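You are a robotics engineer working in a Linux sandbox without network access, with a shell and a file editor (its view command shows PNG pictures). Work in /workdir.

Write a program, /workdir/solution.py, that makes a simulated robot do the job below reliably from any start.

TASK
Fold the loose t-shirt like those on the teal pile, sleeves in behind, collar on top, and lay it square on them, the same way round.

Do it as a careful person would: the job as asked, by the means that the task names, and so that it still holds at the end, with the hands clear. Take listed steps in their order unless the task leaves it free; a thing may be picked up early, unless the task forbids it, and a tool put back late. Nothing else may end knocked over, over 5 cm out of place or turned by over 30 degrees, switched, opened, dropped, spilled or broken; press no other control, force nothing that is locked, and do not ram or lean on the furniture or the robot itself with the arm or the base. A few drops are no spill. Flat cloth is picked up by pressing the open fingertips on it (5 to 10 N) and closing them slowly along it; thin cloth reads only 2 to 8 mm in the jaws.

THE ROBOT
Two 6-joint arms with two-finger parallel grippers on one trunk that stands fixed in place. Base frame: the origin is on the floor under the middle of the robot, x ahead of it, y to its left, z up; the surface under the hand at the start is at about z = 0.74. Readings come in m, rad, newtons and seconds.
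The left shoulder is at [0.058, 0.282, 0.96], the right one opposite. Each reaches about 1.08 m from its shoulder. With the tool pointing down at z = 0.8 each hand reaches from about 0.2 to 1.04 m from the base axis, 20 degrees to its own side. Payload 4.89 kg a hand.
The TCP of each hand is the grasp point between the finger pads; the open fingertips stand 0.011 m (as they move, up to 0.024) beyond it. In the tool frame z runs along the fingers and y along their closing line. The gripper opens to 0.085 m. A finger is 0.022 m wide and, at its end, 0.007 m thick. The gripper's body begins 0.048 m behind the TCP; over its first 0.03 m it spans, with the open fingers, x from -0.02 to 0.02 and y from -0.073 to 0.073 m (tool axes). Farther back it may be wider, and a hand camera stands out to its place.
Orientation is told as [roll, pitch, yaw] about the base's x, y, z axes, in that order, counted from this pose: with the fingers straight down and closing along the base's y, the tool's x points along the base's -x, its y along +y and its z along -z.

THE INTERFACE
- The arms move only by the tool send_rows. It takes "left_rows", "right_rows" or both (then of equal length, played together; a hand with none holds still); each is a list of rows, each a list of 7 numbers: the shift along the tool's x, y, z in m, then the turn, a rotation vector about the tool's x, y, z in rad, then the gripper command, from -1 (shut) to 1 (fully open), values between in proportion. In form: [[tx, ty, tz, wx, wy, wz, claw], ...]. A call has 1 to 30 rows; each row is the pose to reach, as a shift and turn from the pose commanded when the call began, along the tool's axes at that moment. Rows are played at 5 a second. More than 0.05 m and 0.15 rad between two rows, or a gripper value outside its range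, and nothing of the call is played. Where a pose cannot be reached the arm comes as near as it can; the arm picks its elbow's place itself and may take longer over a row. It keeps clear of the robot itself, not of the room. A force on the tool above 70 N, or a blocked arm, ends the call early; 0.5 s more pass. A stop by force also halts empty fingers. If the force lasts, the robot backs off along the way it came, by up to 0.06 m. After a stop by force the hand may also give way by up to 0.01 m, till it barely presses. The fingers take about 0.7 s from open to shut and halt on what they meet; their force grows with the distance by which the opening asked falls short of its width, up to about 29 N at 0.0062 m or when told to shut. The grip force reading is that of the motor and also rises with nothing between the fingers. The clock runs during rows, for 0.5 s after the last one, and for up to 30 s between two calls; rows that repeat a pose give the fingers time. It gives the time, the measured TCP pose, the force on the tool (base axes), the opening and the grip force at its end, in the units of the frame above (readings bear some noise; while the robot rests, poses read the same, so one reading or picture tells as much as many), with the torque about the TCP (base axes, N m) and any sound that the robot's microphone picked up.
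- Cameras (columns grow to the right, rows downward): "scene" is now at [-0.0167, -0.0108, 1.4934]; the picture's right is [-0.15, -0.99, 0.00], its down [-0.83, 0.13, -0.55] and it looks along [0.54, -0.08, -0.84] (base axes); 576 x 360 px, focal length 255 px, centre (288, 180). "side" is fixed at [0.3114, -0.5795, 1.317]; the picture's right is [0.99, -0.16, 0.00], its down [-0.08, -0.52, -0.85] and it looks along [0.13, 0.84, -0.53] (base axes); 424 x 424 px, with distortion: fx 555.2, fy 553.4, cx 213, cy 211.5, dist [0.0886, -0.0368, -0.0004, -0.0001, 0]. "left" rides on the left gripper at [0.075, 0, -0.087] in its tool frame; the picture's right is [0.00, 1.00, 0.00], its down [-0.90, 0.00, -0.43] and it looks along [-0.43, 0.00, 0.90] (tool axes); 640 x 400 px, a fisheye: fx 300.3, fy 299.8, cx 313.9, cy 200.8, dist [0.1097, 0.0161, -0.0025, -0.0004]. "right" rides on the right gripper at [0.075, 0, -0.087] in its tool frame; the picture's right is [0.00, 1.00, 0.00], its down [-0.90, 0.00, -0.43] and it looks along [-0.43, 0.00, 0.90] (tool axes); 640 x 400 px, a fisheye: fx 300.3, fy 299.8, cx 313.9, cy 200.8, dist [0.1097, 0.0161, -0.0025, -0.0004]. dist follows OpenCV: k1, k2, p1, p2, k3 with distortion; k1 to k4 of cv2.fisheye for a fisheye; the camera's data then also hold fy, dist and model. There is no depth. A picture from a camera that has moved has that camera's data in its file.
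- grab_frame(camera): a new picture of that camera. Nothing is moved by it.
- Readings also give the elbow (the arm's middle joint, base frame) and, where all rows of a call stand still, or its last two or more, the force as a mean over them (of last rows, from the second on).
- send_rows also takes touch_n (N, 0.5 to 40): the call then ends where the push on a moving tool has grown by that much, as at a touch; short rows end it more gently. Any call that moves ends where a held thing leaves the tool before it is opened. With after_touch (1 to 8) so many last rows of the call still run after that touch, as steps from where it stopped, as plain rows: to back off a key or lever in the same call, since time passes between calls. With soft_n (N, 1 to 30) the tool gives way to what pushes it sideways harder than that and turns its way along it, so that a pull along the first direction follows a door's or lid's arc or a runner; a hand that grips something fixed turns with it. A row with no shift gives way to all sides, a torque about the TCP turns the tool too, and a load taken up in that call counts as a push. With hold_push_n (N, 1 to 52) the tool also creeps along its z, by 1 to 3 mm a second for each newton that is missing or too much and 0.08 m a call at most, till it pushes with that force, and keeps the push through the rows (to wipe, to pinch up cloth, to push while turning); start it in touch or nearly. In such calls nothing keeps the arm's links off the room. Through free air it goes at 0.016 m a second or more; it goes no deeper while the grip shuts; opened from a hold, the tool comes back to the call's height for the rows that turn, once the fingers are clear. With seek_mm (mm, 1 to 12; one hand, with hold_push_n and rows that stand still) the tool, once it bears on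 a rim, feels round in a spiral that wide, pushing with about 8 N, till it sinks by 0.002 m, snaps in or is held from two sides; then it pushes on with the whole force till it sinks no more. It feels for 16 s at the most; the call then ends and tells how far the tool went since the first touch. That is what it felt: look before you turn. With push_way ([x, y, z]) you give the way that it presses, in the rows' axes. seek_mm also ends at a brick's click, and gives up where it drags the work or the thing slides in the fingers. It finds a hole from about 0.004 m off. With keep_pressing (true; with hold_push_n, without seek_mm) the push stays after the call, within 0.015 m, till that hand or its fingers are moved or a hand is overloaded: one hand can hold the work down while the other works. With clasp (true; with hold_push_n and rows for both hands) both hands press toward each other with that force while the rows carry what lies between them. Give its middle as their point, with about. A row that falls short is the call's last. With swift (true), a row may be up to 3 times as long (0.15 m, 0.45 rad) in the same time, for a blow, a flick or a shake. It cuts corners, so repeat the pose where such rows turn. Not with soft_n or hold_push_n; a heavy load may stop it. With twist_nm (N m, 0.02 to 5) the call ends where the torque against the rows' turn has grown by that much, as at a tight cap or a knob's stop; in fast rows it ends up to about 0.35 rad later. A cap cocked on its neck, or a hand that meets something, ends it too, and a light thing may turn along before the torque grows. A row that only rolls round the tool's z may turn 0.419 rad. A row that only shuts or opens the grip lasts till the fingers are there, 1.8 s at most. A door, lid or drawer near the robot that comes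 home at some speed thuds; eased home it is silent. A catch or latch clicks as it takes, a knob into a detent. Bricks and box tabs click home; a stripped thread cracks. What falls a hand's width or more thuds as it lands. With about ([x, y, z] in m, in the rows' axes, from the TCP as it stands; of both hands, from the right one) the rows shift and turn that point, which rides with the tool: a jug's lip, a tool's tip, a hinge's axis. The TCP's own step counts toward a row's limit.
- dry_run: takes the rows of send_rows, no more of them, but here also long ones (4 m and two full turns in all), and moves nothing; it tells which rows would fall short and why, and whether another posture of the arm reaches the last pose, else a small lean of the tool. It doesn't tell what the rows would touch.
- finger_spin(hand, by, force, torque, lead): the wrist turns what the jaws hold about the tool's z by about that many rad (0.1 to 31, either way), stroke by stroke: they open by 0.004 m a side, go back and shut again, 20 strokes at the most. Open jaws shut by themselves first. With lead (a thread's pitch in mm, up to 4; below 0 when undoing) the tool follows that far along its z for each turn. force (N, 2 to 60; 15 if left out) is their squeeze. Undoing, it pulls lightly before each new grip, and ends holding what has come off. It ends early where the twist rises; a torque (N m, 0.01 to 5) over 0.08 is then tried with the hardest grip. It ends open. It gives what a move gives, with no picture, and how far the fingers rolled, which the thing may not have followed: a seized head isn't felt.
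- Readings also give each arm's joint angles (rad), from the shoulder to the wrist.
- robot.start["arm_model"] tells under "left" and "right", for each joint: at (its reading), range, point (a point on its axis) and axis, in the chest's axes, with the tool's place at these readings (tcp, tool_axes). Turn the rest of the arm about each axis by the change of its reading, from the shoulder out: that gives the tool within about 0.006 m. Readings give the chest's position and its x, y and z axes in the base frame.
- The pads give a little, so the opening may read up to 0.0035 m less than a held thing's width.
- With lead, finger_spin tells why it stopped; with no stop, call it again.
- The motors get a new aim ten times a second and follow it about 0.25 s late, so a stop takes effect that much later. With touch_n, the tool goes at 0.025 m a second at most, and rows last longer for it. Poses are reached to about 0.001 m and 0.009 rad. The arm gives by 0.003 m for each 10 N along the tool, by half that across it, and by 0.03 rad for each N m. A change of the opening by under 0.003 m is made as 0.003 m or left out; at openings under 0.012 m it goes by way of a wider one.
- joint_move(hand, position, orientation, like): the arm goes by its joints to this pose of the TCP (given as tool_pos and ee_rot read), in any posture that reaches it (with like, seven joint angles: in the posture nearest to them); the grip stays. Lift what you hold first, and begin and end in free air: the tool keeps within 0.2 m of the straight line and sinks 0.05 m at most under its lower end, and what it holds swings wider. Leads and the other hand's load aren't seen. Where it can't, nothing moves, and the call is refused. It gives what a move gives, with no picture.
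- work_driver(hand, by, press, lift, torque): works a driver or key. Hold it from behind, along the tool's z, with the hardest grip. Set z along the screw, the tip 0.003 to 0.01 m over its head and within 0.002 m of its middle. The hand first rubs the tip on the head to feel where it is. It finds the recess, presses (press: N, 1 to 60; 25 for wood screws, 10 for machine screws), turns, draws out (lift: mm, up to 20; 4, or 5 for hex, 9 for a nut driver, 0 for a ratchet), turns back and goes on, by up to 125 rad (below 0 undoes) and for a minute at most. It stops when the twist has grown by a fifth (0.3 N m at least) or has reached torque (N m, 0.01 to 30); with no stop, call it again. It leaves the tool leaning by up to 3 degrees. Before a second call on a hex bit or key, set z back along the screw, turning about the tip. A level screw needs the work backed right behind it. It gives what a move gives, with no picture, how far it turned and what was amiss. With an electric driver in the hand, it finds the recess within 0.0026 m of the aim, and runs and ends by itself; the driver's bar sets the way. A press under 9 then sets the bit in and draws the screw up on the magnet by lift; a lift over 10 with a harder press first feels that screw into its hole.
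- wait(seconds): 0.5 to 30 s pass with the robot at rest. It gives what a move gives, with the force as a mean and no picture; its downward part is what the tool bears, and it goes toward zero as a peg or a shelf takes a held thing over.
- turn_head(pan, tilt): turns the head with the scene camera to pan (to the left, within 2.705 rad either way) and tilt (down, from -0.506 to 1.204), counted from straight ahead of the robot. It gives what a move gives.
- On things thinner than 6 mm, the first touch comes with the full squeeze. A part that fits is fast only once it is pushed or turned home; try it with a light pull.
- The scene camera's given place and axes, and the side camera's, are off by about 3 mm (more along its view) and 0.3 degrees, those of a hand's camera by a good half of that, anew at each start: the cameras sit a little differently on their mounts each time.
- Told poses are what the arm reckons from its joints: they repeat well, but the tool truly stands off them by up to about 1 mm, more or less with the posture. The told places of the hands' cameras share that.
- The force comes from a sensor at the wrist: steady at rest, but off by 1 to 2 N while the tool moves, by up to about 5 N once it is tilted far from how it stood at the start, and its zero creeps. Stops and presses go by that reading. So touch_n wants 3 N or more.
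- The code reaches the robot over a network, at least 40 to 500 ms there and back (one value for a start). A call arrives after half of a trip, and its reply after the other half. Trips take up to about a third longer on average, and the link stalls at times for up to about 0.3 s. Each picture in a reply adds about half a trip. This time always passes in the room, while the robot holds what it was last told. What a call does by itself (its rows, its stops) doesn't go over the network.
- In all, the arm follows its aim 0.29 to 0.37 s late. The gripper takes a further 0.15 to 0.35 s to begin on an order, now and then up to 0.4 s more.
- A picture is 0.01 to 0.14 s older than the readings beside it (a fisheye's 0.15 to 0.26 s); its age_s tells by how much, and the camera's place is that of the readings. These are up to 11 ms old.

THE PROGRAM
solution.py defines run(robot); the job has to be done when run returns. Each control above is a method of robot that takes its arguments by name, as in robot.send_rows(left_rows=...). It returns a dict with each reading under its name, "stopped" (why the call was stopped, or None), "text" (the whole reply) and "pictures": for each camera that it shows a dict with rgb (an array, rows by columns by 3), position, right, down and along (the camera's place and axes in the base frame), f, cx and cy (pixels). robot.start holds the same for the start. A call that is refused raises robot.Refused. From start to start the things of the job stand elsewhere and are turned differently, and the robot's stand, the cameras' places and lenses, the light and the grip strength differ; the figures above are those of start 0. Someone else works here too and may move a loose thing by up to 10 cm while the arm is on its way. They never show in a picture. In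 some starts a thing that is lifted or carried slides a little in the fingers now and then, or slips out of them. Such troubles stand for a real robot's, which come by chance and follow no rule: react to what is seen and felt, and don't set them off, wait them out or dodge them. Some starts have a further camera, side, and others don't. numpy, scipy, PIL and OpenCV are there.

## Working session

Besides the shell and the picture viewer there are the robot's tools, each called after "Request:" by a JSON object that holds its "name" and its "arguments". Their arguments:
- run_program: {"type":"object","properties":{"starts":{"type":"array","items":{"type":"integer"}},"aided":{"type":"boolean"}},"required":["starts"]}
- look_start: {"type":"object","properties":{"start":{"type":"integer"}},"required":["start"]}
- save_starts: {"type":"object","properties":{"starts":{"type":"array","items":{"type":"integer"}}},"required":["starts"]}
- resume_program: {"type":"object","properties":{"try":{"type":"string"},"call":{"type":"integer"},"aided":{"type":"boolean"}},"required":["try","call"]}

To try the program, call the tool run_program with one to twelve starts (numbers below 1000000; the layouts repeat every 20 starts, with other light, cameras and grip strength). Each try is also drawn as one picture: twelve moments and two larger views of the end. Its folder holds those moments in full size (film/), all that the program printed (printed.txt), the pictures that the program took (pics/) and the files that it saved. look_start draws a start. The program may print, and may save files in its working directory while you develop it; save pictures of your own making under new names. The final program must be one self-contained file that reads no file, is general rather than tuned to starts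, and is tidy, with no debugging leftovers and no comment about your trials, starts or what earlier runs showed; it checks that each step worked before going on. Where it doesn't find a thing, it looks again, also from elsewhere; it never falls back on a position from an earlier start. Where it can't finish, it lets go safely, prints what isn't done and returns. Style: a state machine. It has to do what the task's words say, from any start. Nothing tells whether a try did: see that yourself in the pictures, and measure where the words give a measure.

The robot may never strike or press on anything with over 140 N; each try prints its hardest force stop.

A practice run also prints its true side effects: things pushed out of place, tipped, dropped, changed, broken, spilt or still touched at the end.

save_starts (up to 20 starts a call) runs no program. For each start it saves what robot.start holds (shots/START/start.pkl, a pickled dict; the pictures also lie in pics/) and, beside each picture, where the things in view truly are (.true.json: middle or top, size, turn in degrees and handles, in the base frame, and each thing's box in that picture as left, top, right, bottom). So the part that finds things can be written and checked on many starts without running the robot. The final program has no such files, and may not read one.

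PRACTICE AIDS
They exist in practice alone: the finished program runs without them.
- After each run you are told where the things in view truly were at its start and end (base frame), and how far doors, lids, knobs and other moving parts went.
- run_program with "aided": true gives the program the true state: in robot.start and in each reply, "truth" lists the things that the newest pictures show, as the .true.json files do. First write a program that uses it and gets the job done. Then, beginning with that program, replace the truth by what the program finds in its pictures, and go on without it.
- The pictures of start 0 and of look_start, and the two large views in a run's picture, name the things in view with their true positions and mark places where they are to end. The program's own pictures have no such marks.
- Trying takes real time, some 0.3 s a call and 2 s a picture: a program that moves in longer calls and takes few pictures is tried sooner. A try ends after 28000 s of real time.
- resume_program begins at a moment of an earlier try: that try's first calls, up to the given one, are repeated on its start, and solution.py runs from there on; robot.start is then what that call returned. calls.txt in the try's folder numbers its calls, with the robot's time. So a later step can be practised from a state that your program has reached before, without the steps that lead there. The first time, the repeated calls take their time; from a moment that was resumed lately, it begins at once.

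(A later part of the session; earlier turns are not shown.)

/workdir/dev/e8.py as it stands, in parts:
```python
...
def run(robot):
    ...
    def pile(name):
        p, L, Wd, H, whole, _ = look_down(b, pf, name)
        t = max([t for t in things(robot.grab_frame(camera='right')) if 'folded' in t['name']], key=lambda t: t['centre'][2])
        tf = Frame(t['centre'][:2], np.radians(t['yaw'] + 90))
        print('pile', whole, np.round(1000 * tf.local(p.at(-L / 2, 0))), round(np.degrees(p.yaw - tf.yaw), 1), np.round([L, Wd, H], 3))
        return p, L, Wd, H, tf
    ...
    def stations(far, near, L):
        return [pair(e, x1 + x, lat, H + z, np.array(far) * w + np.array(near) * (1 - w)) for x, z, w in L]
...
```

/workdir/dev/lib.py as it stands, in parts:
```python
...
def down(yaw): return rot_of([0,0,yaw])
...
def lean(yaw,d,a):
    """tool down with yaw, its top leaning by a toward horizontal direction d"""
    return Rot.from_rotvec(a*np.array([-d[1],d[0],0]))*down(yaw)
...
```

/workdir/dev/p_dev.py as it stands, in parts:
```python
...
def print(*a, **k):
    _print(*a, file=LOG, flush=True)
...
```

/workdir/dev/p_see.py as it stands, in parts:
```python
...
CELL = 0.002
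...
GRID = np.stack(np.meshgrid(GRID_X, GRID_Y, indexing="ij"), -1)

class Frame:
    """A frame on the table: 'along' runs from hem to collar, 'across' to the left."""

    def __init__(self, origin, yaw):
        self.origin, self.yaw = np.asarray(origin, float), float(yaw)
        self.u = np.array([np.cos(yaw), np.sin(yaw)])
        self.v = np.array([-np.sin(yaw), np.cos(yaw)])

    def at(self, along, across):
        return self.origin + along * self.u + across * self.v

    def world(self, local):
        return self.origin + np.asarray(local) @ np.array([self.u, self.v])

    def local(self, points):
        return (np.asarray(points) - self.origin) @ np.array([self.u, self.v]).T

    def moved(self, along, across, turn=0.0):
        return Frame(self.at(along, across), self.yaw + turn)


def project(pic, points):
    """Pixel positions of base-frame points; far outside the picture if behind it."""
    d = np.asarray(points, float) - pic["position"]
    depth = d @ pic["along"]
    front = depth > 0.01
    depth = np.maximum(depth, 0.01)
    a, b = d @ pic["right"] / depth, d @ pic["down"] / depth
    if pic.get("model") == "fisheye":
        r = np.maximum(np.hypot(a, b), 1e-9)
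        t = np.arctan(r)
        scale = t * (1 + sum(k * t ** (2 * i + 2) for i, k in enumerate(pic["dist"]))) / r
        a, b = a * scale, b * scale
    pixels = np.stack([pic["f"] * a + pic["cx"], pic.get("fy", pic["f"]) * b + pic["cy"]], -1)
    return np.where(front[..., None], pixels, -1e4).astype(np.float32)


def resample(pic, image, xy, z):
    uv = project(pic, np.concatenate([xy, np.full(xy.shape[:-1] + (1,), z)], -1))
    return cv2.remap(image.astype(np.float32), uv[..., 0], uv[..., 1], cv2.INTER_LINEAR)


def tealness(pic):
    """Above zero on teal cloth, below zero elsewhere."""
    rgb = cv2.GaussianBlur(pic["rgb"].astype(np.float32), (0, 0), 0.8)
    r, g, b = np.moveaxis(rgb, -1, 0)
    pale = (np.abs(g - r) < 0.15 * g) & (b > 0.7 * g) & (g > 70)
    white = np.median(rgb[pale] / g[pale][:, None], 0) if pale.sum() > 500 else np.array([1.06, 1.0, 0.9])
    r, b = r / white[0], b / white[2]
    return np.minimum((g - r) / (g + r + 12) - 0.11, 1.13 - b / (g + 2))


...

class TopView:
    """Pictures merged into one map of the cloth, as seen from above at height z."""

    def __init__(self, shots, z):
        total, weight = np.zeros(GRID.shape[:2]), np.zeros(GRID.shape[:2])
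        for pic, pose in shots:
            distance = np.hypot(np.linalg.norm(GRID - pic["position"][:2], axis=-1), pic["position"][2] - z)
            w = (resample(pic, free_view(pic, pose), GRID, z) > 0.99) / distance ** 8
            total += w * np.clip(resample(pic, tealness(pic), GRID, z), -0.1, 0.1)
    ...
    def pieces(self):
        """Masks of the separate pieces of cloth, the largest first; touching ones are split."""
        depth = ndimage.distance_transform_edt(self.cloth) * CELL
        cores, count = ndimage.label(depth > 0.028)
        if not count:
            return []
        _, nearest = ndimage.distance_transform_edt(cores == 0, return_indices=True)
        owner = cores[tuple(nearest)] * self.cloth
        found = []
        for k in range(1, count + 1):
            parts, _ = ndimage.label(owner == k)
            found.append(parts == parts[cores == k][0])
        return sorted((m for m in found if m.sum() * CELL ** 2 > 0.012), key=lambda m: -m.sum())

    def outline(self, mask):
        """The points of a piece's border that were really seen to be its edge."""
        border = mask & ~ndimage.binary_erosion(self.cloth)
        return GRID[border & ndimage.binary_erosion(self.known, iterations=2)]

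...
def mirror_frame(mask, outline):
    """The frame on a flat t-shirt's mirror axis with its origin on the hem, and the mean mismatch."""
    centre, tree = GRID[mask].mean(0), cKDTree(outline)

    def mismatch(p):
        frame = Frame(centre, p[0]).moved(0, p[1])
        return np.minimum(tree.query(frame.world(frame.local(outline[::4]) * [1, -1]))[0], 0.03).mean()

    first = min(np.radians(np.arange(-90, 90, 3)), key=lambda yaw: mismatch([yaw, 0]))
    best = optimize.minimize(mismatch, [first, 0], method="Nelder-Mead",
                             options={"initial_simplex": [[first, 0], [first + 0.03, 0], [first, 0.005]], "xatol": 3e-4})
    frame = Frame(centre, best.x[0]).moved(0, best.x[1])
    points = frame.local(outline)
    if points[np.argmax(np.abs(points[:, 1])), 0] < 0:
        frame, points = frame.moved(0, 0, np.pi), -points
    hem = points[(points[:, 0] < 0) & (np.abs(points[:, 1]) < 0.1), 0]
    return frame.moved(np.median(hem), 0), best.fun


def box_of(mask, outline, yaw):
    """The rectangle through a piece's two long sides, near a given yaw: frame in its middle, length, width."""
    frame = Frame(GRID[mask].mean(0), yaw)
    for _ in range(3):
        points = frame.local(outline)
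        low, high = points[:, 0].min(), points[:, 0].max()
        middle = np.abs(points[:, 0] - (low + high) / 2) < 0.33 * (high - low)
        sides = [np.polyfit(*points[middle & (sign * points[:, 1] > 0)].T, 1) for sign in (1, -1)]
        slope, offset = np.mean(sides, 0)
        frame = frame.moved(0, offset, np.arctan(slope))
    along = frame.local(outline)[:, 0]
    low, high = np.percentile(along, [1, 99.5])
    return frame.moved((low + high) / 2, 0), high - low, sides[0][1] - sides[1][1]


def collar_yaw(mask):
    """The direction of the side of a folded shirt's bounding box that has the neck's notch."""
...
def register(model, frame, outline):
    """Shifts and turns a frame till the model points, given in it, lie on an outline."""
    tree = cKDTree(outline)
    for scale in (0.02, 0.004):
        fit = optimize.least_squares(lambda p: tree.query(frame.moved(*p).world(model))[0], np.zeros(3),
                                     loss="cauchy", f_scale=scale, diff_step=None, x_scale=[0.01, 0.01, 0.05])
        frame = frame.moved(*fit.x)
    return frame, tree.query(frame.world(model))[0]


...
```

View /workdir/pics/m.png

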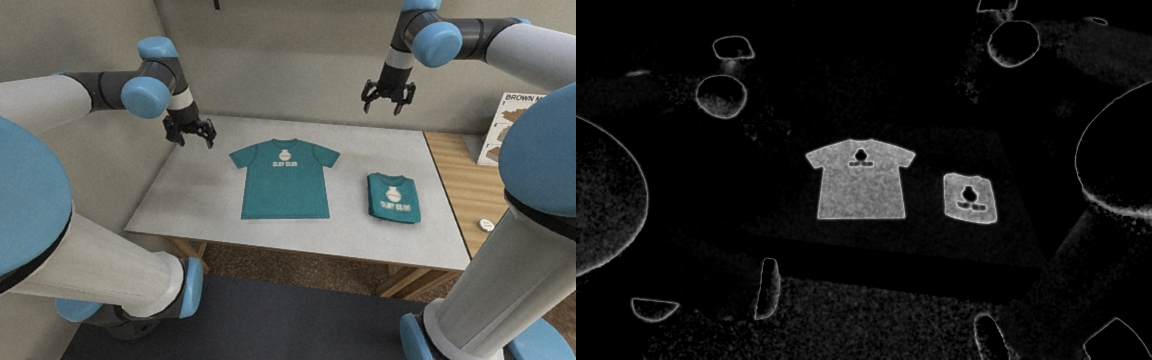

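```bash
cd /workdir; cat > dev/t4.py <<'E'
exec(open('dev/p_see.py').read())
import glob,json
def norm(rgb):
    rgb = cv2.GaussianBlur(rgb.astype(np.float32), (0, 0), 0.8)
    r, g, b = np.moveaxis(rgb, -1, 0)
    pale = (np.abs(g - r) < 0.15 * g) & (b > 0.7 * g) & (g > 70)
    white = np.median(rgb[pale] / g[pale][:, None], 0) if pale.sum() > 500 else np.array([1.06, 1.0, 0.9])
    return r/white[0],g,b/white[2]
for cam in ('scene','right'):
  rows=[]
  for f in sorted(glob.glob(f'shots/*/pics/000_{cam}.png')+glob.glob(f'runs/011*/pics/00[0-9]_{cam}.png')):
    r,g,b=norm(cv2.imread(f)[...,::-1])
    sat=(g-r)/(g+r+12); m=ndimage.binary_erosion(sat>0.11,iterations=4); lab,n=ndimage.label(m)
    for k in range(1,n+1):
        q=lab==k
        if q.sum()>300: rows.append((np.median(((b-g)/(g-r))[q]),np.percentile(((b-g)/(g-r))[q],5),np.percentile(((b-g)/(g-r))[q],95),np.median(sat[q]),np.median((b/g)[q])))
  rows=np.array(rows); 
  for name,sel in (('teal',rows[:,0]<0.4),('cap',rows[:,0]>=0.4)):
    if sel.any(): print(cam,name,sel.sum(),'min',rows[sel].min(0).round(2),'max',rows[sel].max(0).round(2))
  print(np.histogram(rows[:,0],np.arange(-0.3,1.2,0.1))[0])
E
python3 dev/t4.py
```

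```text
scene teal 88 min [0.16 0.12 0.17 0.28 1.07] max [0.32 0.3  0.36 0.32 1.16]
scene cap 280 min [0.49 0.35 0.67 0.13 1.12] max [1.07 1.01 1.16 0.18 1.31]
[  0   0   0   0  19  62   7   1   0  25  90 122  38   4]
right teal 133 min [ 0.13 -0.03  0.15  0.26  1.07] max [0.24 0.21 0.26 0.33 1.11]
right cap 7 min [0.56 0.46 0.67 0.15 1.15] max [0.73 0.62 0.87 0.17 1.22]
[  0   0   0   0 116  17   0   0   2   2   3   0   0   0]/workdir/dev/t4.py:16: RuntimeWarning: divide by zero encountered in divide
  if q.sum()>300: rows.append((np.median(((b-g)/(g-r))[q]),np.percentile(((b-g)/(g-r))[q],5),np.percentile(((b-g)/(g-r))[q],95),np.median(sat[q]),np.median((b/g)[q])))
```

```bash
cd /workdir; sed -i 's|return np.minimum((g - r) / (g + r + 12) - 0.11, 1.13 - b / (g + 2))|saturation, blueness = (g - r) / (g + r + 12), (b - g) / (g + r + 12)\n    return np.minimum(saturation - 0.11, 3 * (0.42 * saturation - blueness))|' dev/p_see.py
cat > dev/ld.py <<'E'
exec(open('dev/p_see.py').read())
import pickle,glob,sys
np.set_printoptions(suppress=True,precision=3,linewidth=200)
def load(f): return [(p,None if q is None else (q[0],Rotation.from_quat(q[1]))) for p,q in pickle.load(open(f,'rb'))]
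def draw(v):
    o=np.zeros(GRID.shape[:2]+(3,),np.uint8); o[v.known]=90; o[v.cloth]=255; return o
E
python3 - <<'E'
exec(open('dev/ld.py').read())
rows=[]
for k,names in ((22,('hover1','hover-1','hover0')),(22,('hang','over')),(37,('over',))):
    for n in names:
        sh=load(f'runs/011_start{k}/{n}.pkl')
        v=TopView(sh,0.744 if 'hover' in n else 0.77)
        o=cv2.resize(draw(v)[::-1,::-1],(355,240))
        rows.append(np.hstack([cv2.resize(p['rgb'][...,::-1],(384,240)) for p,_ in sh]+[o]))
cv2.imwrite('pics/m.png',np.vstack(rows))
E
```

```text
(no output)
```

View /workdir/pics/m.png

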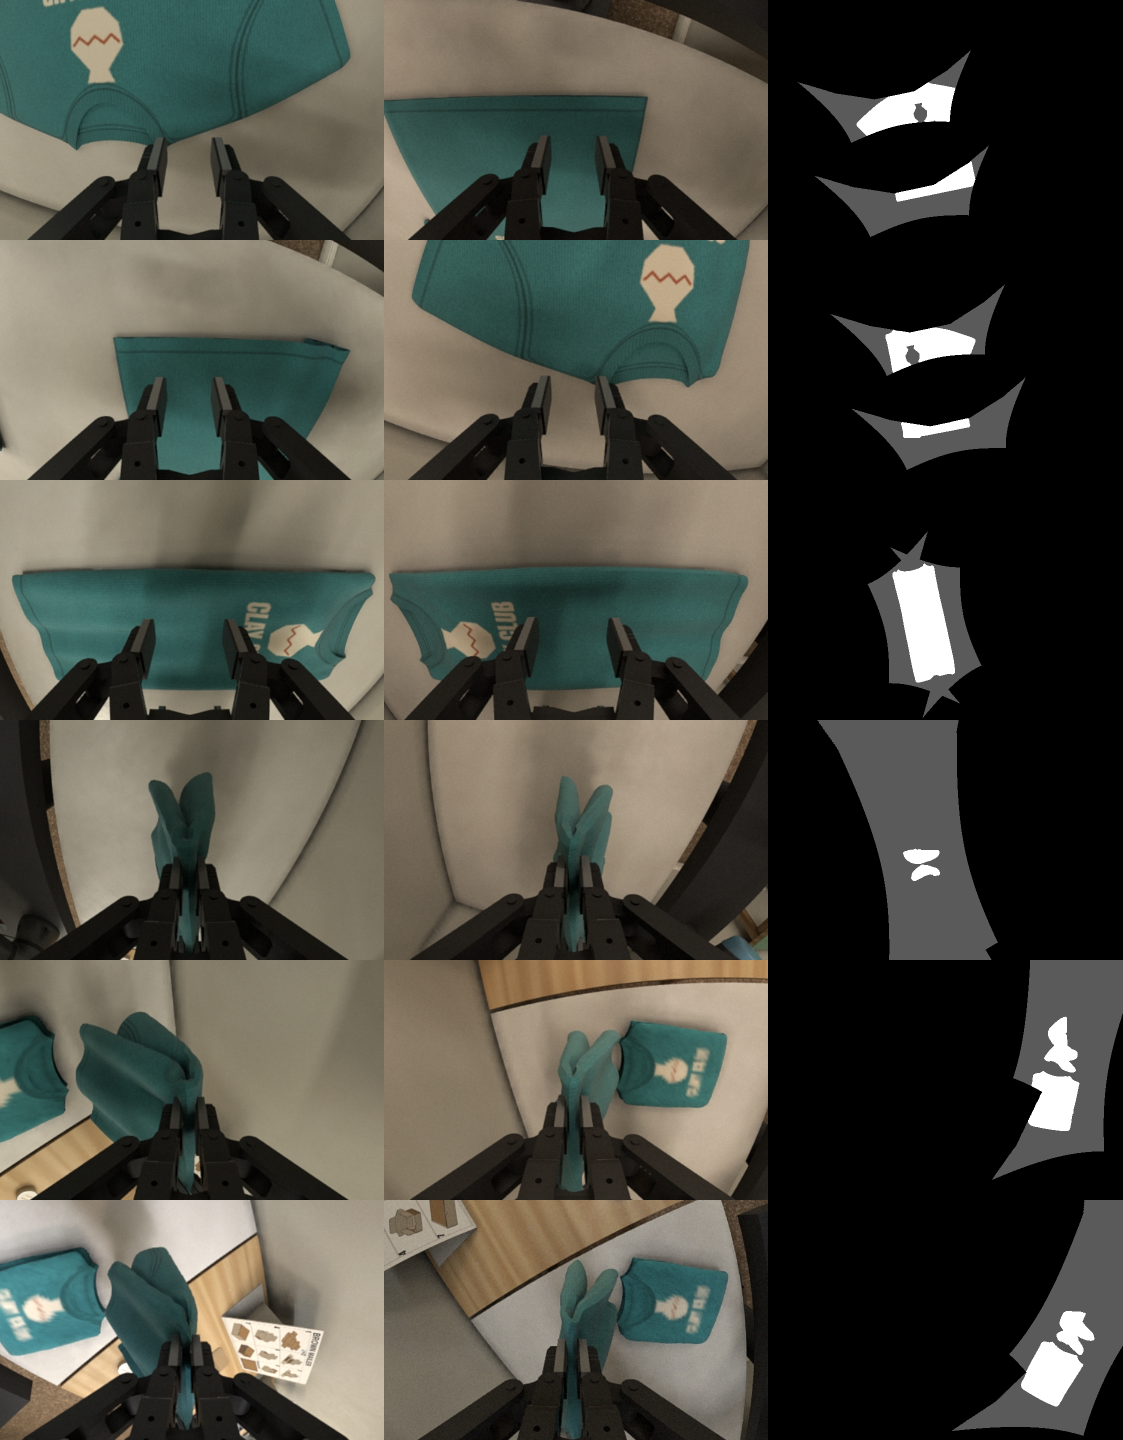

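```bash
cd /workdir; for k in 20 21 22 24 25 26 30 32 35 37; do grep -E "^(grip|held)" runs/011_start$k/log.txt | sed 's/grip hover//; s/held/h/' | tr -d ' ' | tr '\n' ' '; echo; done
cat >> dev/p_see.py <<'E'


def changed_area(before, after):
    """The area (m^2) near the cloth's earlier border that has turned from cloth to table or back."""
    from_border = CELL * (ndimage.distance_transform_edt(before.cloth) + ndimage.distance_transform_edt(~before.cloth))
    compared = before.known & after.known & (from_border > 0.009) & (from_border < 0.03)
    return ndimage.binary_opening(compared & (before.cloth != after.cloth)).sum() * CELL ** 2


def teal_patch(pic, frame, along, across, z):
    """The cloth in a rectangle of a frame, seen from above."""
    local = np.stack(np.meshgrid(np.arange(*along, CELL), np.arange(*across, CELL), indexing="ij"), -1)
    return resample(pic, np.clip(tealness(pic), -0.05, 0.05) + 0.05, frame.world(local), z)


def follow(earlier, frame, z, pic):
    """Where the pile that an earlier picture showed at a frame lies in a new one, and how well the two agree."""
    along, across, reach = np.array([-0.135, 0.06]), np.array([-0.11, 0.11]), np.array([-0.13, 0.13])
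    template = teal_patch(earlier, frame, along, across, z)
    found = []
    for turn in np.arange(-0.5, 0.51, 0.02):
        turned = frame.moved(0, 0, turn)
        scores = cv2.matchTemplate(teal_patch(pic, turned, along + reach, across + reach, z), template, cv2.TM_CCOEFF_NORMED)
        shift = np.array(np.unravel_index(scores.argmax(), scores.shape)) * CELL + reach[0]
        found.append((turned.moved(*shift), scores.max()))
    return max(found, key=lambda f: f[1])
E
cat > dev/t5.py <<'E'
exec(open('dev/ld.py').read())
import time
for k in (20,21,22,24,25,26,30,32,35,37):
    d=f'runs/011_start{k}/'; out=[]
    for a,b,z in (('flat','hover1',0.744),('one','hover-1',0.744),('strip','hover0',0.747)):
        A=TopView(load(d+a+'.pkl'),z); sh=load(d+b+'.pkl')
        r=[]
        for dx,dy in ((0,0),(0.015,0),(-0.015,0),(0,0.015),(0,-0.015)):
            s2=[({**p,'position':p['position']+[dx,dy,0]},(q[0]+[dx,dy,0],q[1])) for p,q in sh]
            r.append(round(changed_area(A,TopView(s2,z))*1e4,1))
        out.append([r[0],min(r[1:])])
    sh=load(d+'pile2.pkl'); v=TopView(sh,0.771); m=min(v.pieces(),key=lambda m:GRID[m][:,1].mean()); pf,L,W=box_of(m,v.outline(m),collar_yaw(m))
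    t=time.time(); f,s=follow(sh[0][0],pf,0.778,load(d+'over.pkl')[1][0])
    print(k,np.array(out).tolist(),np.round(1000*pf.local(f.origin)),round(np.degrees(f.yaw-pf.yaw),1),round(s,2),round(time.time()-t,1))
E
python3 dev/t5.py
```

```text
1[(4.4,7.6),(3.7,26.7)] h[(4.4,6.4),(3.7,27.3)] -1[(3.7,26.9),(3.7,26.3)] h[(3.7,27.4),(3.7,26.4)] 0[(7.6,15.7),(9.2,26.8)] h[(7.1,14.7),(8.0,25.0)] 
1[(4.2,7.7),(3.4,30.7)] h[(4.2,7.7),(3.4,30.7)] -1[(3.4,30.9),(4.6,7.5)] h[(3.4,30.5),(4.2,6.5)] 0[(7.6,23.2),(8.4,15.7)] h[(7.2,21.5),(7.2,11.5)] 
1[(4.4,8.4),(3.5,24.6)] h[(4.4,7.7),(3.5,25.2)] -1[(4.0,4.5),(4.4,6.5)] h[(4.8,5.7),(4.4,5.7)] 0[(8.4,17.1),(7.9,11.0)] h[(8.4,15.9),(7.9,24.2)] 
1[(3.4,13.7),(4.6,12.9)] h[(3.4,13.0),(4.2,11.9)] -1[(3.0,43.8),(3.4,16.1)] h[(3.4,43.7),(3.4,15.9)] 0[(7.6,26.0),(7.2,26.7)] h[(6.8,22.1),(6.8,25.1)] 
1[(4.2,11.6),(4.2,14.7)] h[(4.2,11.5),(4.2,13.6)] -1[(3.4,42.5),(3.4,42.7)] h[(3.0,42.5),(3.0,42.9)] 0[(6.1,22.9),(7.2,27.1)] h[(5.3,42.8),(6.8,25.2)] 
1[(4.8,5.3),(4.8,8.3)] h[(4.4,5.5),(4.4,7.6)] -1[(4.8,7.2),(4.8,5.6)] h[(4.8,6.6),(4.4,5.3)] 0[(7.2,22.4),(7.6,24.3)] h[(6.8,22.4),(7.2,22.2)] 
1[(3.6,29.5),(3.6,12.2)] h[(3.2,30.0),(3.6,11.5)] -1[(3.6,29.5),(3.2,29.4)] h[(3.6,30.1),(3.2,29.8)] 0[(8.0,23.1),(7.1,21.0)] h[(7.1,21.0),(7.6,22.1)] 
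1[(4.1,9.8),(4.4,13.1)] h[(4.1,10.2),(4.4,12.6)] -1[(4.4,12.0),(3.1,40.1)] h[(4.4,12.2),(3.1,40.1)] 0[(7.5,20.7),(8.5,23.9)] h[(6.8,19.0),(7.5,20.1)] 
1[(4.0,11.0),(3.6,36.1)] h[(4.0,11.7),(3.6,35.2)] -1[(3.6,35.8),(3.6,35.6)] h[(3.6,35.4),(3.2,35.6)] 0[(8.0,23.0),(8.0,25.0)] h[(7.6,20.9),(7.6,23.1)] 
1[(3.3,31.7),(3.9,21.6)] h[(3.3,32.0),(3.9,20.6)] -1[(3.6,32.5),(3.3,31.9)] h[(3.6,31.8),(3.3,31.9)] 0[(6.3,20.9),(7.2,19.9)] h[(6.0,19.9),(6.3,17.4)] 
20 [[0.0, 0.9], [0.0, 5.2], [0.0, 5.9]] [4. 0.] 1.1 0.97 0.8
21 [[0.0, 1.8], [11.7, 13.2], [0.0, 8.8]] [0. 0.] 1.1 0.98 0.6
22 [[0.0, 1.6], [10.6, 4.0], [0.0, 2.8]] [ 2. -0.] 0.0 0.98 0.6
24 [[0.0, 6.3], [0.0, 7.1], [0.0, 1.5]] [4. 2.] 0.0 0.98 0.7
25 [[0.0, 0.7], [7.9, 4.7], [0.0, 3.9]] [4. 0.] 1.1 0.98 0.7
26 [[0.0, 1.0], [12.7, 20.8], [0.0, 3.7]] [ 2. -0.] 0.0 0.98 0.6
30 [[0.0, 1.5], [10.8, 6.1], [0.0, 5.6]] [ 2. -0.] 0.0 0.98 0.7
32 [[0.5, 3.0], [10.0, 19.4], [0.0, 6.5]] [ 4. -2.] 0.0 0.98 0.7
35 [[0.0, 2.3], [7.6, 3.6], [0.0, 8.9]] [4. 0.] 1.1 0.98 0.7
37 [[0.0, 5.1], [4.2, 9.1], [0.0, 5.6]] [0. 0.] 0.0 0.98 0.6
```

```bash
cd /workdir; python3 - <<'E'
s=open('dev/p_see.py').read()
a=s.index('def changed_area'); b=s.index('def teal_patch')
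s=s[:a]+'''def match(model, yaw, outline):
    """The frame that lays a model on a whole outline, and how far the outline strays from it."""
    frame, _ = register(model, Frame(outline.mean(0), yaw).moved(*-model.mean(0)), outline)
    return frame, np.percentile(cKDTree(frame.world(model)).query(outline)[0], 98)


def changed_area(before, after, spots, radius):
    """The area around some spots, close to the cloth's earlier border, that has turned from cloth to table or back."""
    from_border = CELL * (ndimage.distance_transform_edt(before.cloth) + ndimage.distance_transform_edt(~before.cloth))
    around = np.min([np.linalg.norm(GRID - spot, axis=-1) for spot in spots], 0) < radius
    compared = around & before.known & after.known & (from_border > 0.009) & (from_border < 0.03)
    return ndimage.binary_opening(compared & (before.cloth != after.cloth)).sum() * CELL ** 2


'''+s[b:]
s=s.replace('''        return sorted((m for m in found if m.sum() * CELL ** 2 > 0.012), key=lambda m: -m.sum())
''','''        return sorted((m for m in found if area(m) > 0.012), key=area, reverse=True)

    def nearest(self, point, within):
        """The piece whose middle is nearest to a point, or None."""
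        close = [m for m in self.pieces() if np.linalg.norm(middle(m) - point) < within]
        return min(close, key=lambda m: np.linalg.norm(middle(m) - point), default=None)
''')
s=s.replace('''class TopView:''','''def area(mask):
    return mask.sum() * CELL ** 2


def middle(mask):
    return GRID[mask].mean(0)


class TopView:''')
s=s.replace("centre, tree = GRID[mask].mean(0), cKDTree","centre, tree = middle(mask), cKDTree").replace("frame = Frame(GRID[mask].mean(0), yaw)","frame = Frame(middle(mask), yaw)")
s=s.replace("middle = np.abs(points[:, 0] - (low + high) / 2)","inner = np.abs(points[:, 0] - (low + high) / 2)").replace("points[middle & (sign","points[inner & (sign")
s=s.replace("return ndimage.binary_opening(compared & (before.cloth != after.cloth)).sum() * CELL ** 2","return area(ndimage.binary_opening(compared & (before.cloth != after.cloth)))")
s=s.replace(" diff_step=None,","")
open('dev/p_see.py','w').write(s)
E
cat > dev/p_move.py <<'E'


class Trouble(Exception):
    """A step did not work out."""


def tool_pose(xy, height, yaw, lean=(0.0, 0.0)):
    """The TCP pose with the shut fingertips at a height over the table; lean is where the wrist tips to (rad)."""
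    rotation = Rotation.from_rotvec([-lean[1], lean[0], 0]) * Rotation.from_euler("z", yaw) * POINTING_DOWN
    return np.array([xy[0], xy[1], TABLE + height]) - rotation.apply([0, 0, FINGER]), rotation


def pair(frame, apart, height, leans=(0, 0, 0, 0)):
    """Both hands on either side of a frame's origin, closing along it.

    The leans are: backward for the left and the right hand, then outward for the two.
    """
    return {h: tool_pose(frame.at(0, SIDE[h] * apart), height, frame.yaw - SIDE[h] * np.pi / 2,
                         -back * frame.u + SIDE[h] * out * frame.v)
            for h, back, out in zip(HANDS, leans[:2], leans[2:])}


class Hands:
    """Both arms, moved through stations: dicts that give each moving hand's pose."""

    def __init__(self, robot):
        self.robot, self.reply, self.settled = robot, robot.start, True
        self.opening = {h: self.width(h) for h in HANDS}

    def pose(self, hand):
        return (np.array(self.reply[hand + "_tool_pos"], float),
                Rotation.from_euler("xyz", self.reply[hand + "_ee_rot"]) * POINTING_DOWN)

    def tip(self, hand):
        """The place of the shut fingertips, with their height counted from the table."""
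        position, rotation = self.pose(hand)
        return position + rotation.apply([0, 0, FINGER]) - [0, 0, TABLE]

    def width(self, hand):
        return self.reply[hand + "_grip_width"]

    def rows(self, hand, poses):
        position, rotation = self.pose(hand)
        back, claw = rotation.inv(), float(np.clip(2 * self.opening[hand] / OPEN - 1, -1, 1))
        return [[*back.apply(p - position).tolist(), *(back * r).as_rotvec().tolist(), claw] for p, r in poses]

    def send(self, rows, **options):
        self.reply = self.robot.send_rows(**{h + "_rows": r for h, r in rows.items()}, **options)
        self.settled = False
        if self.reply["stopped"]:
            raise Trouble(self.reply["stopped"])

    def move(self, stations, step=0.045, opening=None, exact=True):
        """Runs through stations in straight lines, a step of at most that length to a row."""
        hands = list(stations[0])
        last, track = {h: self.pose(h) for h in hands}, []
        for station in stations:
            shifts = {h: station[h][0] - last[h][0] for h in hands}
            turns = {h: (last[h][1].inv() * station[h][1]).as_rotvec() for h in hands}
            count = 1 + int(max(max(np.linalg.norm(shifts[h]) / step, np.linalg.norm(turns[h]) / 0.13) for h in hands))
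            track += [{h: (last[h][0] + t * shifts[h], last[h][1] * Rotation.from_rotvec(t * turns[h])) for h in hands}
                      for t in np.arange(1, count + 1) / count]
            last = station
        if opening is not None:
            self.opening.update({h: opening for h in hands})
        for first in range(0, len(track), 30):
            part = track[first:first + 30]
            self.send({h: self.rows(h, [poses[h] for poses in part]) for h in hands})
            if any(np.linalg.norm(self.pose(h)[0] - part[-1][h][0]) > 0.01 for h in hands):
                if exact:
                    raise Trouble("an arm fell short of its goal")
                return

    def to_height(self, heights, **options):
        """Moves hands straight up or down."""
        self.move([{h: (self.pose(h)[0] + [0, 0, height - self.tip(h)[2]], self.pose(h)[1])
                    for h, height in heights.items()}], exact=False, **options)

    def in_reach(self, stations):
        rows = {h + "_rows": self.rows(h, [station[h] for station in stations]) for h in stations[0]}
        try:
            return "fall short" not in self.robot.dry_run(**rows)["text"]
        except self.robot.Refused:
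            return False

    def choose(self, options, route):
        """The first of some options whose route the arms can run."""
        for option in options:
            if self.in_reach(route(option)):
                return option
        raise Trouble("the arms cannot reach the way that the cloth has to go")

    def jaws(self, openings, **options):
        """Works the fingers of both hands on the spot."""
        self.opening = {h: openings[-1] for h in HANDS}
        self.send({h: [[0, 0, 0, 0, 0, 0, float(2 * w / OPEN - 1)] for w in openings] for h in HANDS}, **options)

    def carry(self, stations, step):
        """Moves with cloth in both hands and checks that it is still there."""
        self.move(stations, step)
        if min(self.width(h) for h in HANDS) < EMPTY:
            raise Trouble("the cloth slipped out of the fingers")

    def shot(self, camera):
        """A picture taken at rest, with the pose of the gripper that the camera rides on."""
        if not self.settled:
            self.reply, self.settled = self.robot.wait(seconds=0.5), True
        pic = dict(self.robot.grab_frame(camera=camera)["pictures"][camera])
        pic.update({key: np.asarray(pic[key], float) for key in ("position", "right", "down", "along")})
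        return pic, self.pose(camera) if camera in HANDS else None
E
cat > dev/p_head.py <<'E'
"""Folds the loose t-shirt and lays it on its pile.

The shirt stays face up. Both hands pinch it on a fold line and lift till the side hangs, then lay it
down again so that side and sleeve end up underneath; the other side follows. The strip is pinched across
its middle, hangs doubled, and is laid on the pile from the collar end to the fold.
"""
from collections import namedtuple

import cv2
import numpy as np
from scipy import ndimage, optimize
from scipy.spatial import cKDTree
from scipy.spatial.transform import Rotation

HANDS = ("left", "right")
SIDE = {"left": 1, "right": -1}
TABLE = 0.74
FINGER = 0.024  # from the TCP to the shut fingertips
OPEN = 0.085
EMPTY = 0.0015  # shut jaws that read less hold nothing
POINTING_DOWN = Rotation.from_matrix(np.diag([-1.0, 1.0, -1.0]))

LOOK_HEIGHT = 0.285
CARRY_HEIGHT = 0.29
HEADROOM = np.array([0.64, 0.2])  # a raised pair of hands stays within this x and y, clear of shelf and wall
MAX_TROUBLES = 8

CELL = 0.002
GRID = np.stack(np.meshgrid(np.arange(0.10, 1.06, CELL), np.arange(-0.72, 0.70, CELL), indexing="ij"), -1)

# A pinch: the opening that it starts from, its push (N), and the least reading with all layers caught.
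Pinch = namedtuple("Pinch", "opening push width")
TWO_LAYERS = Pinch(0.033, 7, 0.0023)
FOUR_LAYERS = Pinch(0.06, 10, 0.0046)

# Ways of a pinched side line: (outward from where it lay, height, share of the outward lean).
TUCK_LIFT = ((-0.01, 0.03, 0), (-0.06, 0.11, 0))
FULL_LIFT = ((-0.01, 0.03, 0), (-0.12, 0.22, 0), (-0.28, 0.36, 0), (-0.27, 0.31, 0))
TUCK_DOWN = ((-0.15, 0.17, 0), (-0.13, 0.14, 0), (-0.07, 0.07, 0.5), (-0.03, 0.03, 1), (0.013, 0.008, 1))
TUCK_AWAY = ((0.025, 0.035, 1), (0.023, 0.14, 0))

# Ways over the pile: (ahead of where the fold is let go, height over the pile, share of the far leans).
LAY_DOWN = ((0.255, 0.25, 1), (0.25, 0.205, 1), (0.18, 0.15, 0.7), (0.092, 0.08, 0.3), (0.032, 0.034, 0), (0, 0.014, 0))
LAY_AWAY = ((0.008, 0.055, 0), (0.08, 0.11, 0.25), (0.16, 0.19, 0.7))

# Leans of a pair of hands (see pair) to choose from at the far and the near end of the pile.
FAR_LEANS = ((0.2, 0.2, 0.1, 0.1), (0.5, 0.2, 0.15, 0.05), (0.8, 0.2, 0.15, 0), (0.8, 0.2, 0.3, 0), (0.8, 0.3, 0.55, 0),
             (0.5, 0.5, 0.15, 0.05), (0.8, 0.6, 0.3, 0), (0.9, 0.6, 0.6, 0))
NEAR_LEANS = ((0, 0, 0.1, 0.1), (-0.1, -0.2, 0.15, 0.1), (-0.25, -0.3, 0.15, 0.15), (-0.2, -0.4, 0.3, 0),
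              (-0.4, -0.4, 0.15, 0.1), (-0.2, -0.55, 0.3, 0), (-0.4, -0.55, 0.3, 0), (0.3, 0, 0.15, 0.1),
              (0.3, -0.3, 0.45, 0), (-0.55, -0.55, 0.45, 0))

# A folded shirt or a pile of them: the frame in its middle, its size, and a picture of it from above.
Stack = namedtuple("Stack", "frame length width height pic")
E
python3 - <<'E'
s=open('/workdir/dev/p_see.py').read()
s=s[s.index('\n\nclass Frame'):]
open('/workdir/dev/p_see.py','w').write(s)
l=open('/workdir/dev/ld.py').read().replace("exec(open('dev/p_see.py').read())","exec(open('dev/p_head.py').read()+open('dev/p_see.py').read())")
open('/workdir/dev/ld.py','w').write(l)
E
cat > dev/t5.py <<'E'
exec(open('dev/ld.py').read())
for k in (20,21,22,24,25,26,30,32,35,37):
    d=f'runs/011_start{k}/'; out=[]
    v=TopView(load(d+'flat.pkl'),0.744); m=v.pieces()[0]; fr,err=mirror_frame(m,v.outline(m)); flat=fr.local(v.outline(m)); top=0.427
    def exp(t):
        p=flat
        for s in t:
            al=np.arange(0,top,CELL); p=np.vstack([p[s*p[:,1]<0.085],np.column_stack([al,s*np.full_like(al,0.085)])])
        return p
    for a,b,z,spots,rad in (('flat','hover1',0.744,[(0.02,0.088),(0.405,0.088)],0.13),('one','hover-1',0.744,[(0.02,-0.088),(0.405,-0.088)],0.13),('strip','hover0',0.745,[(0.21,0)],0.3)):
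        A=TopView(load(d+a+'.pkl'),z); sh=load(d+b+'.pkl'); r=[]
        for dx,dy in ((0,0),(0.02,0),(-0.02,0),(0,0.02),(0,-0.02)):
            s2=[({**p,'position':p['position']+[dx,dy,0]},(q[0]+[dx,dy,0],q[1])) for p,q in sh]
            r.append(round(changed_area(A,TopView(s2,z),fr.world(spots),rad)*1e4,1))
        m=A.pieces()[0]
        out.append([float(r[0]),float(min(r[1:])),[int(1000*match(exp(t),fr.yaw,A.outline(m))[1]) for t in ((),(1,),(-1,),(1,-1))]])
    print(k,round(err*1000,1),out)
E
python3 dev/t5.py
```

```text
20 0.8 [[0.0, 2.2, [0, 163, 162, 169]], [0.0, 2.5, [96, 4, 75, 83]], [0.0, 19.3, [162, 77, 92, 7]]]
21 1.4 [[0.0, 3.1, [0, 162, 82, 168]], [0.0, 2.5, [98, 5, 74, 142]], [0.0, 27.6, [161, 89, 99, 6]]]
22 0.9 [[0.0, 5.2, [0, 160, 81, 242]], [0.0, 3.4, [94, 3, 77, 144]], [0.0, 20.4, [163, 90, 97, 5]]]
24 1.7 [[0.0, 1.6, [0, 162, 82, 169]], [0.0, 3.2, [90, 4, 83, 88]], [0.0, 20.8, [160, 80, 90, 10]]]
25 1.1 [[0.0, 2.9, [0, 81, 158, 238]], [0.0, 2.6, [87, 7, 71, 139]], [0.0, 21.5, [160, 96, 89, 6]]]
26 1.0 [[0.0, 2.1, [0, 157, 81, 236]], [0.0, 2.8, [91, 7, 74, 145]], [0.0, 19.0, [160, 89, 97, 9]]]
30 2.4 [[0.0, 7.1, [0, 161, 81, 241]], [0.0, 3.4, [94, 6, 76, 83]], [0.0, 20.4, [163, 88, 98, 7]]]
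32 1.2 [[0.0, 2.6, [0, 160, 82, 167]], [0.0, 3.1, [97, 6, 71, 141]], [0.0, 25.2, [97, 81, 94, 3]]]
35 2.0 [[0.0, 3.4, [0, 83, 162, 241]], [0.0, 3.0, [96, 5, 74, 143]], [2.0, 24.2, [98, 83, 83, 4]]]
37 2.2 [[0.0, 2.7, [0, 160, 162, 167]], [0.0, 2.7, [91, 6, 76, 84]], [0.0, 22.4, [93, 76, 86, 6]]]
```

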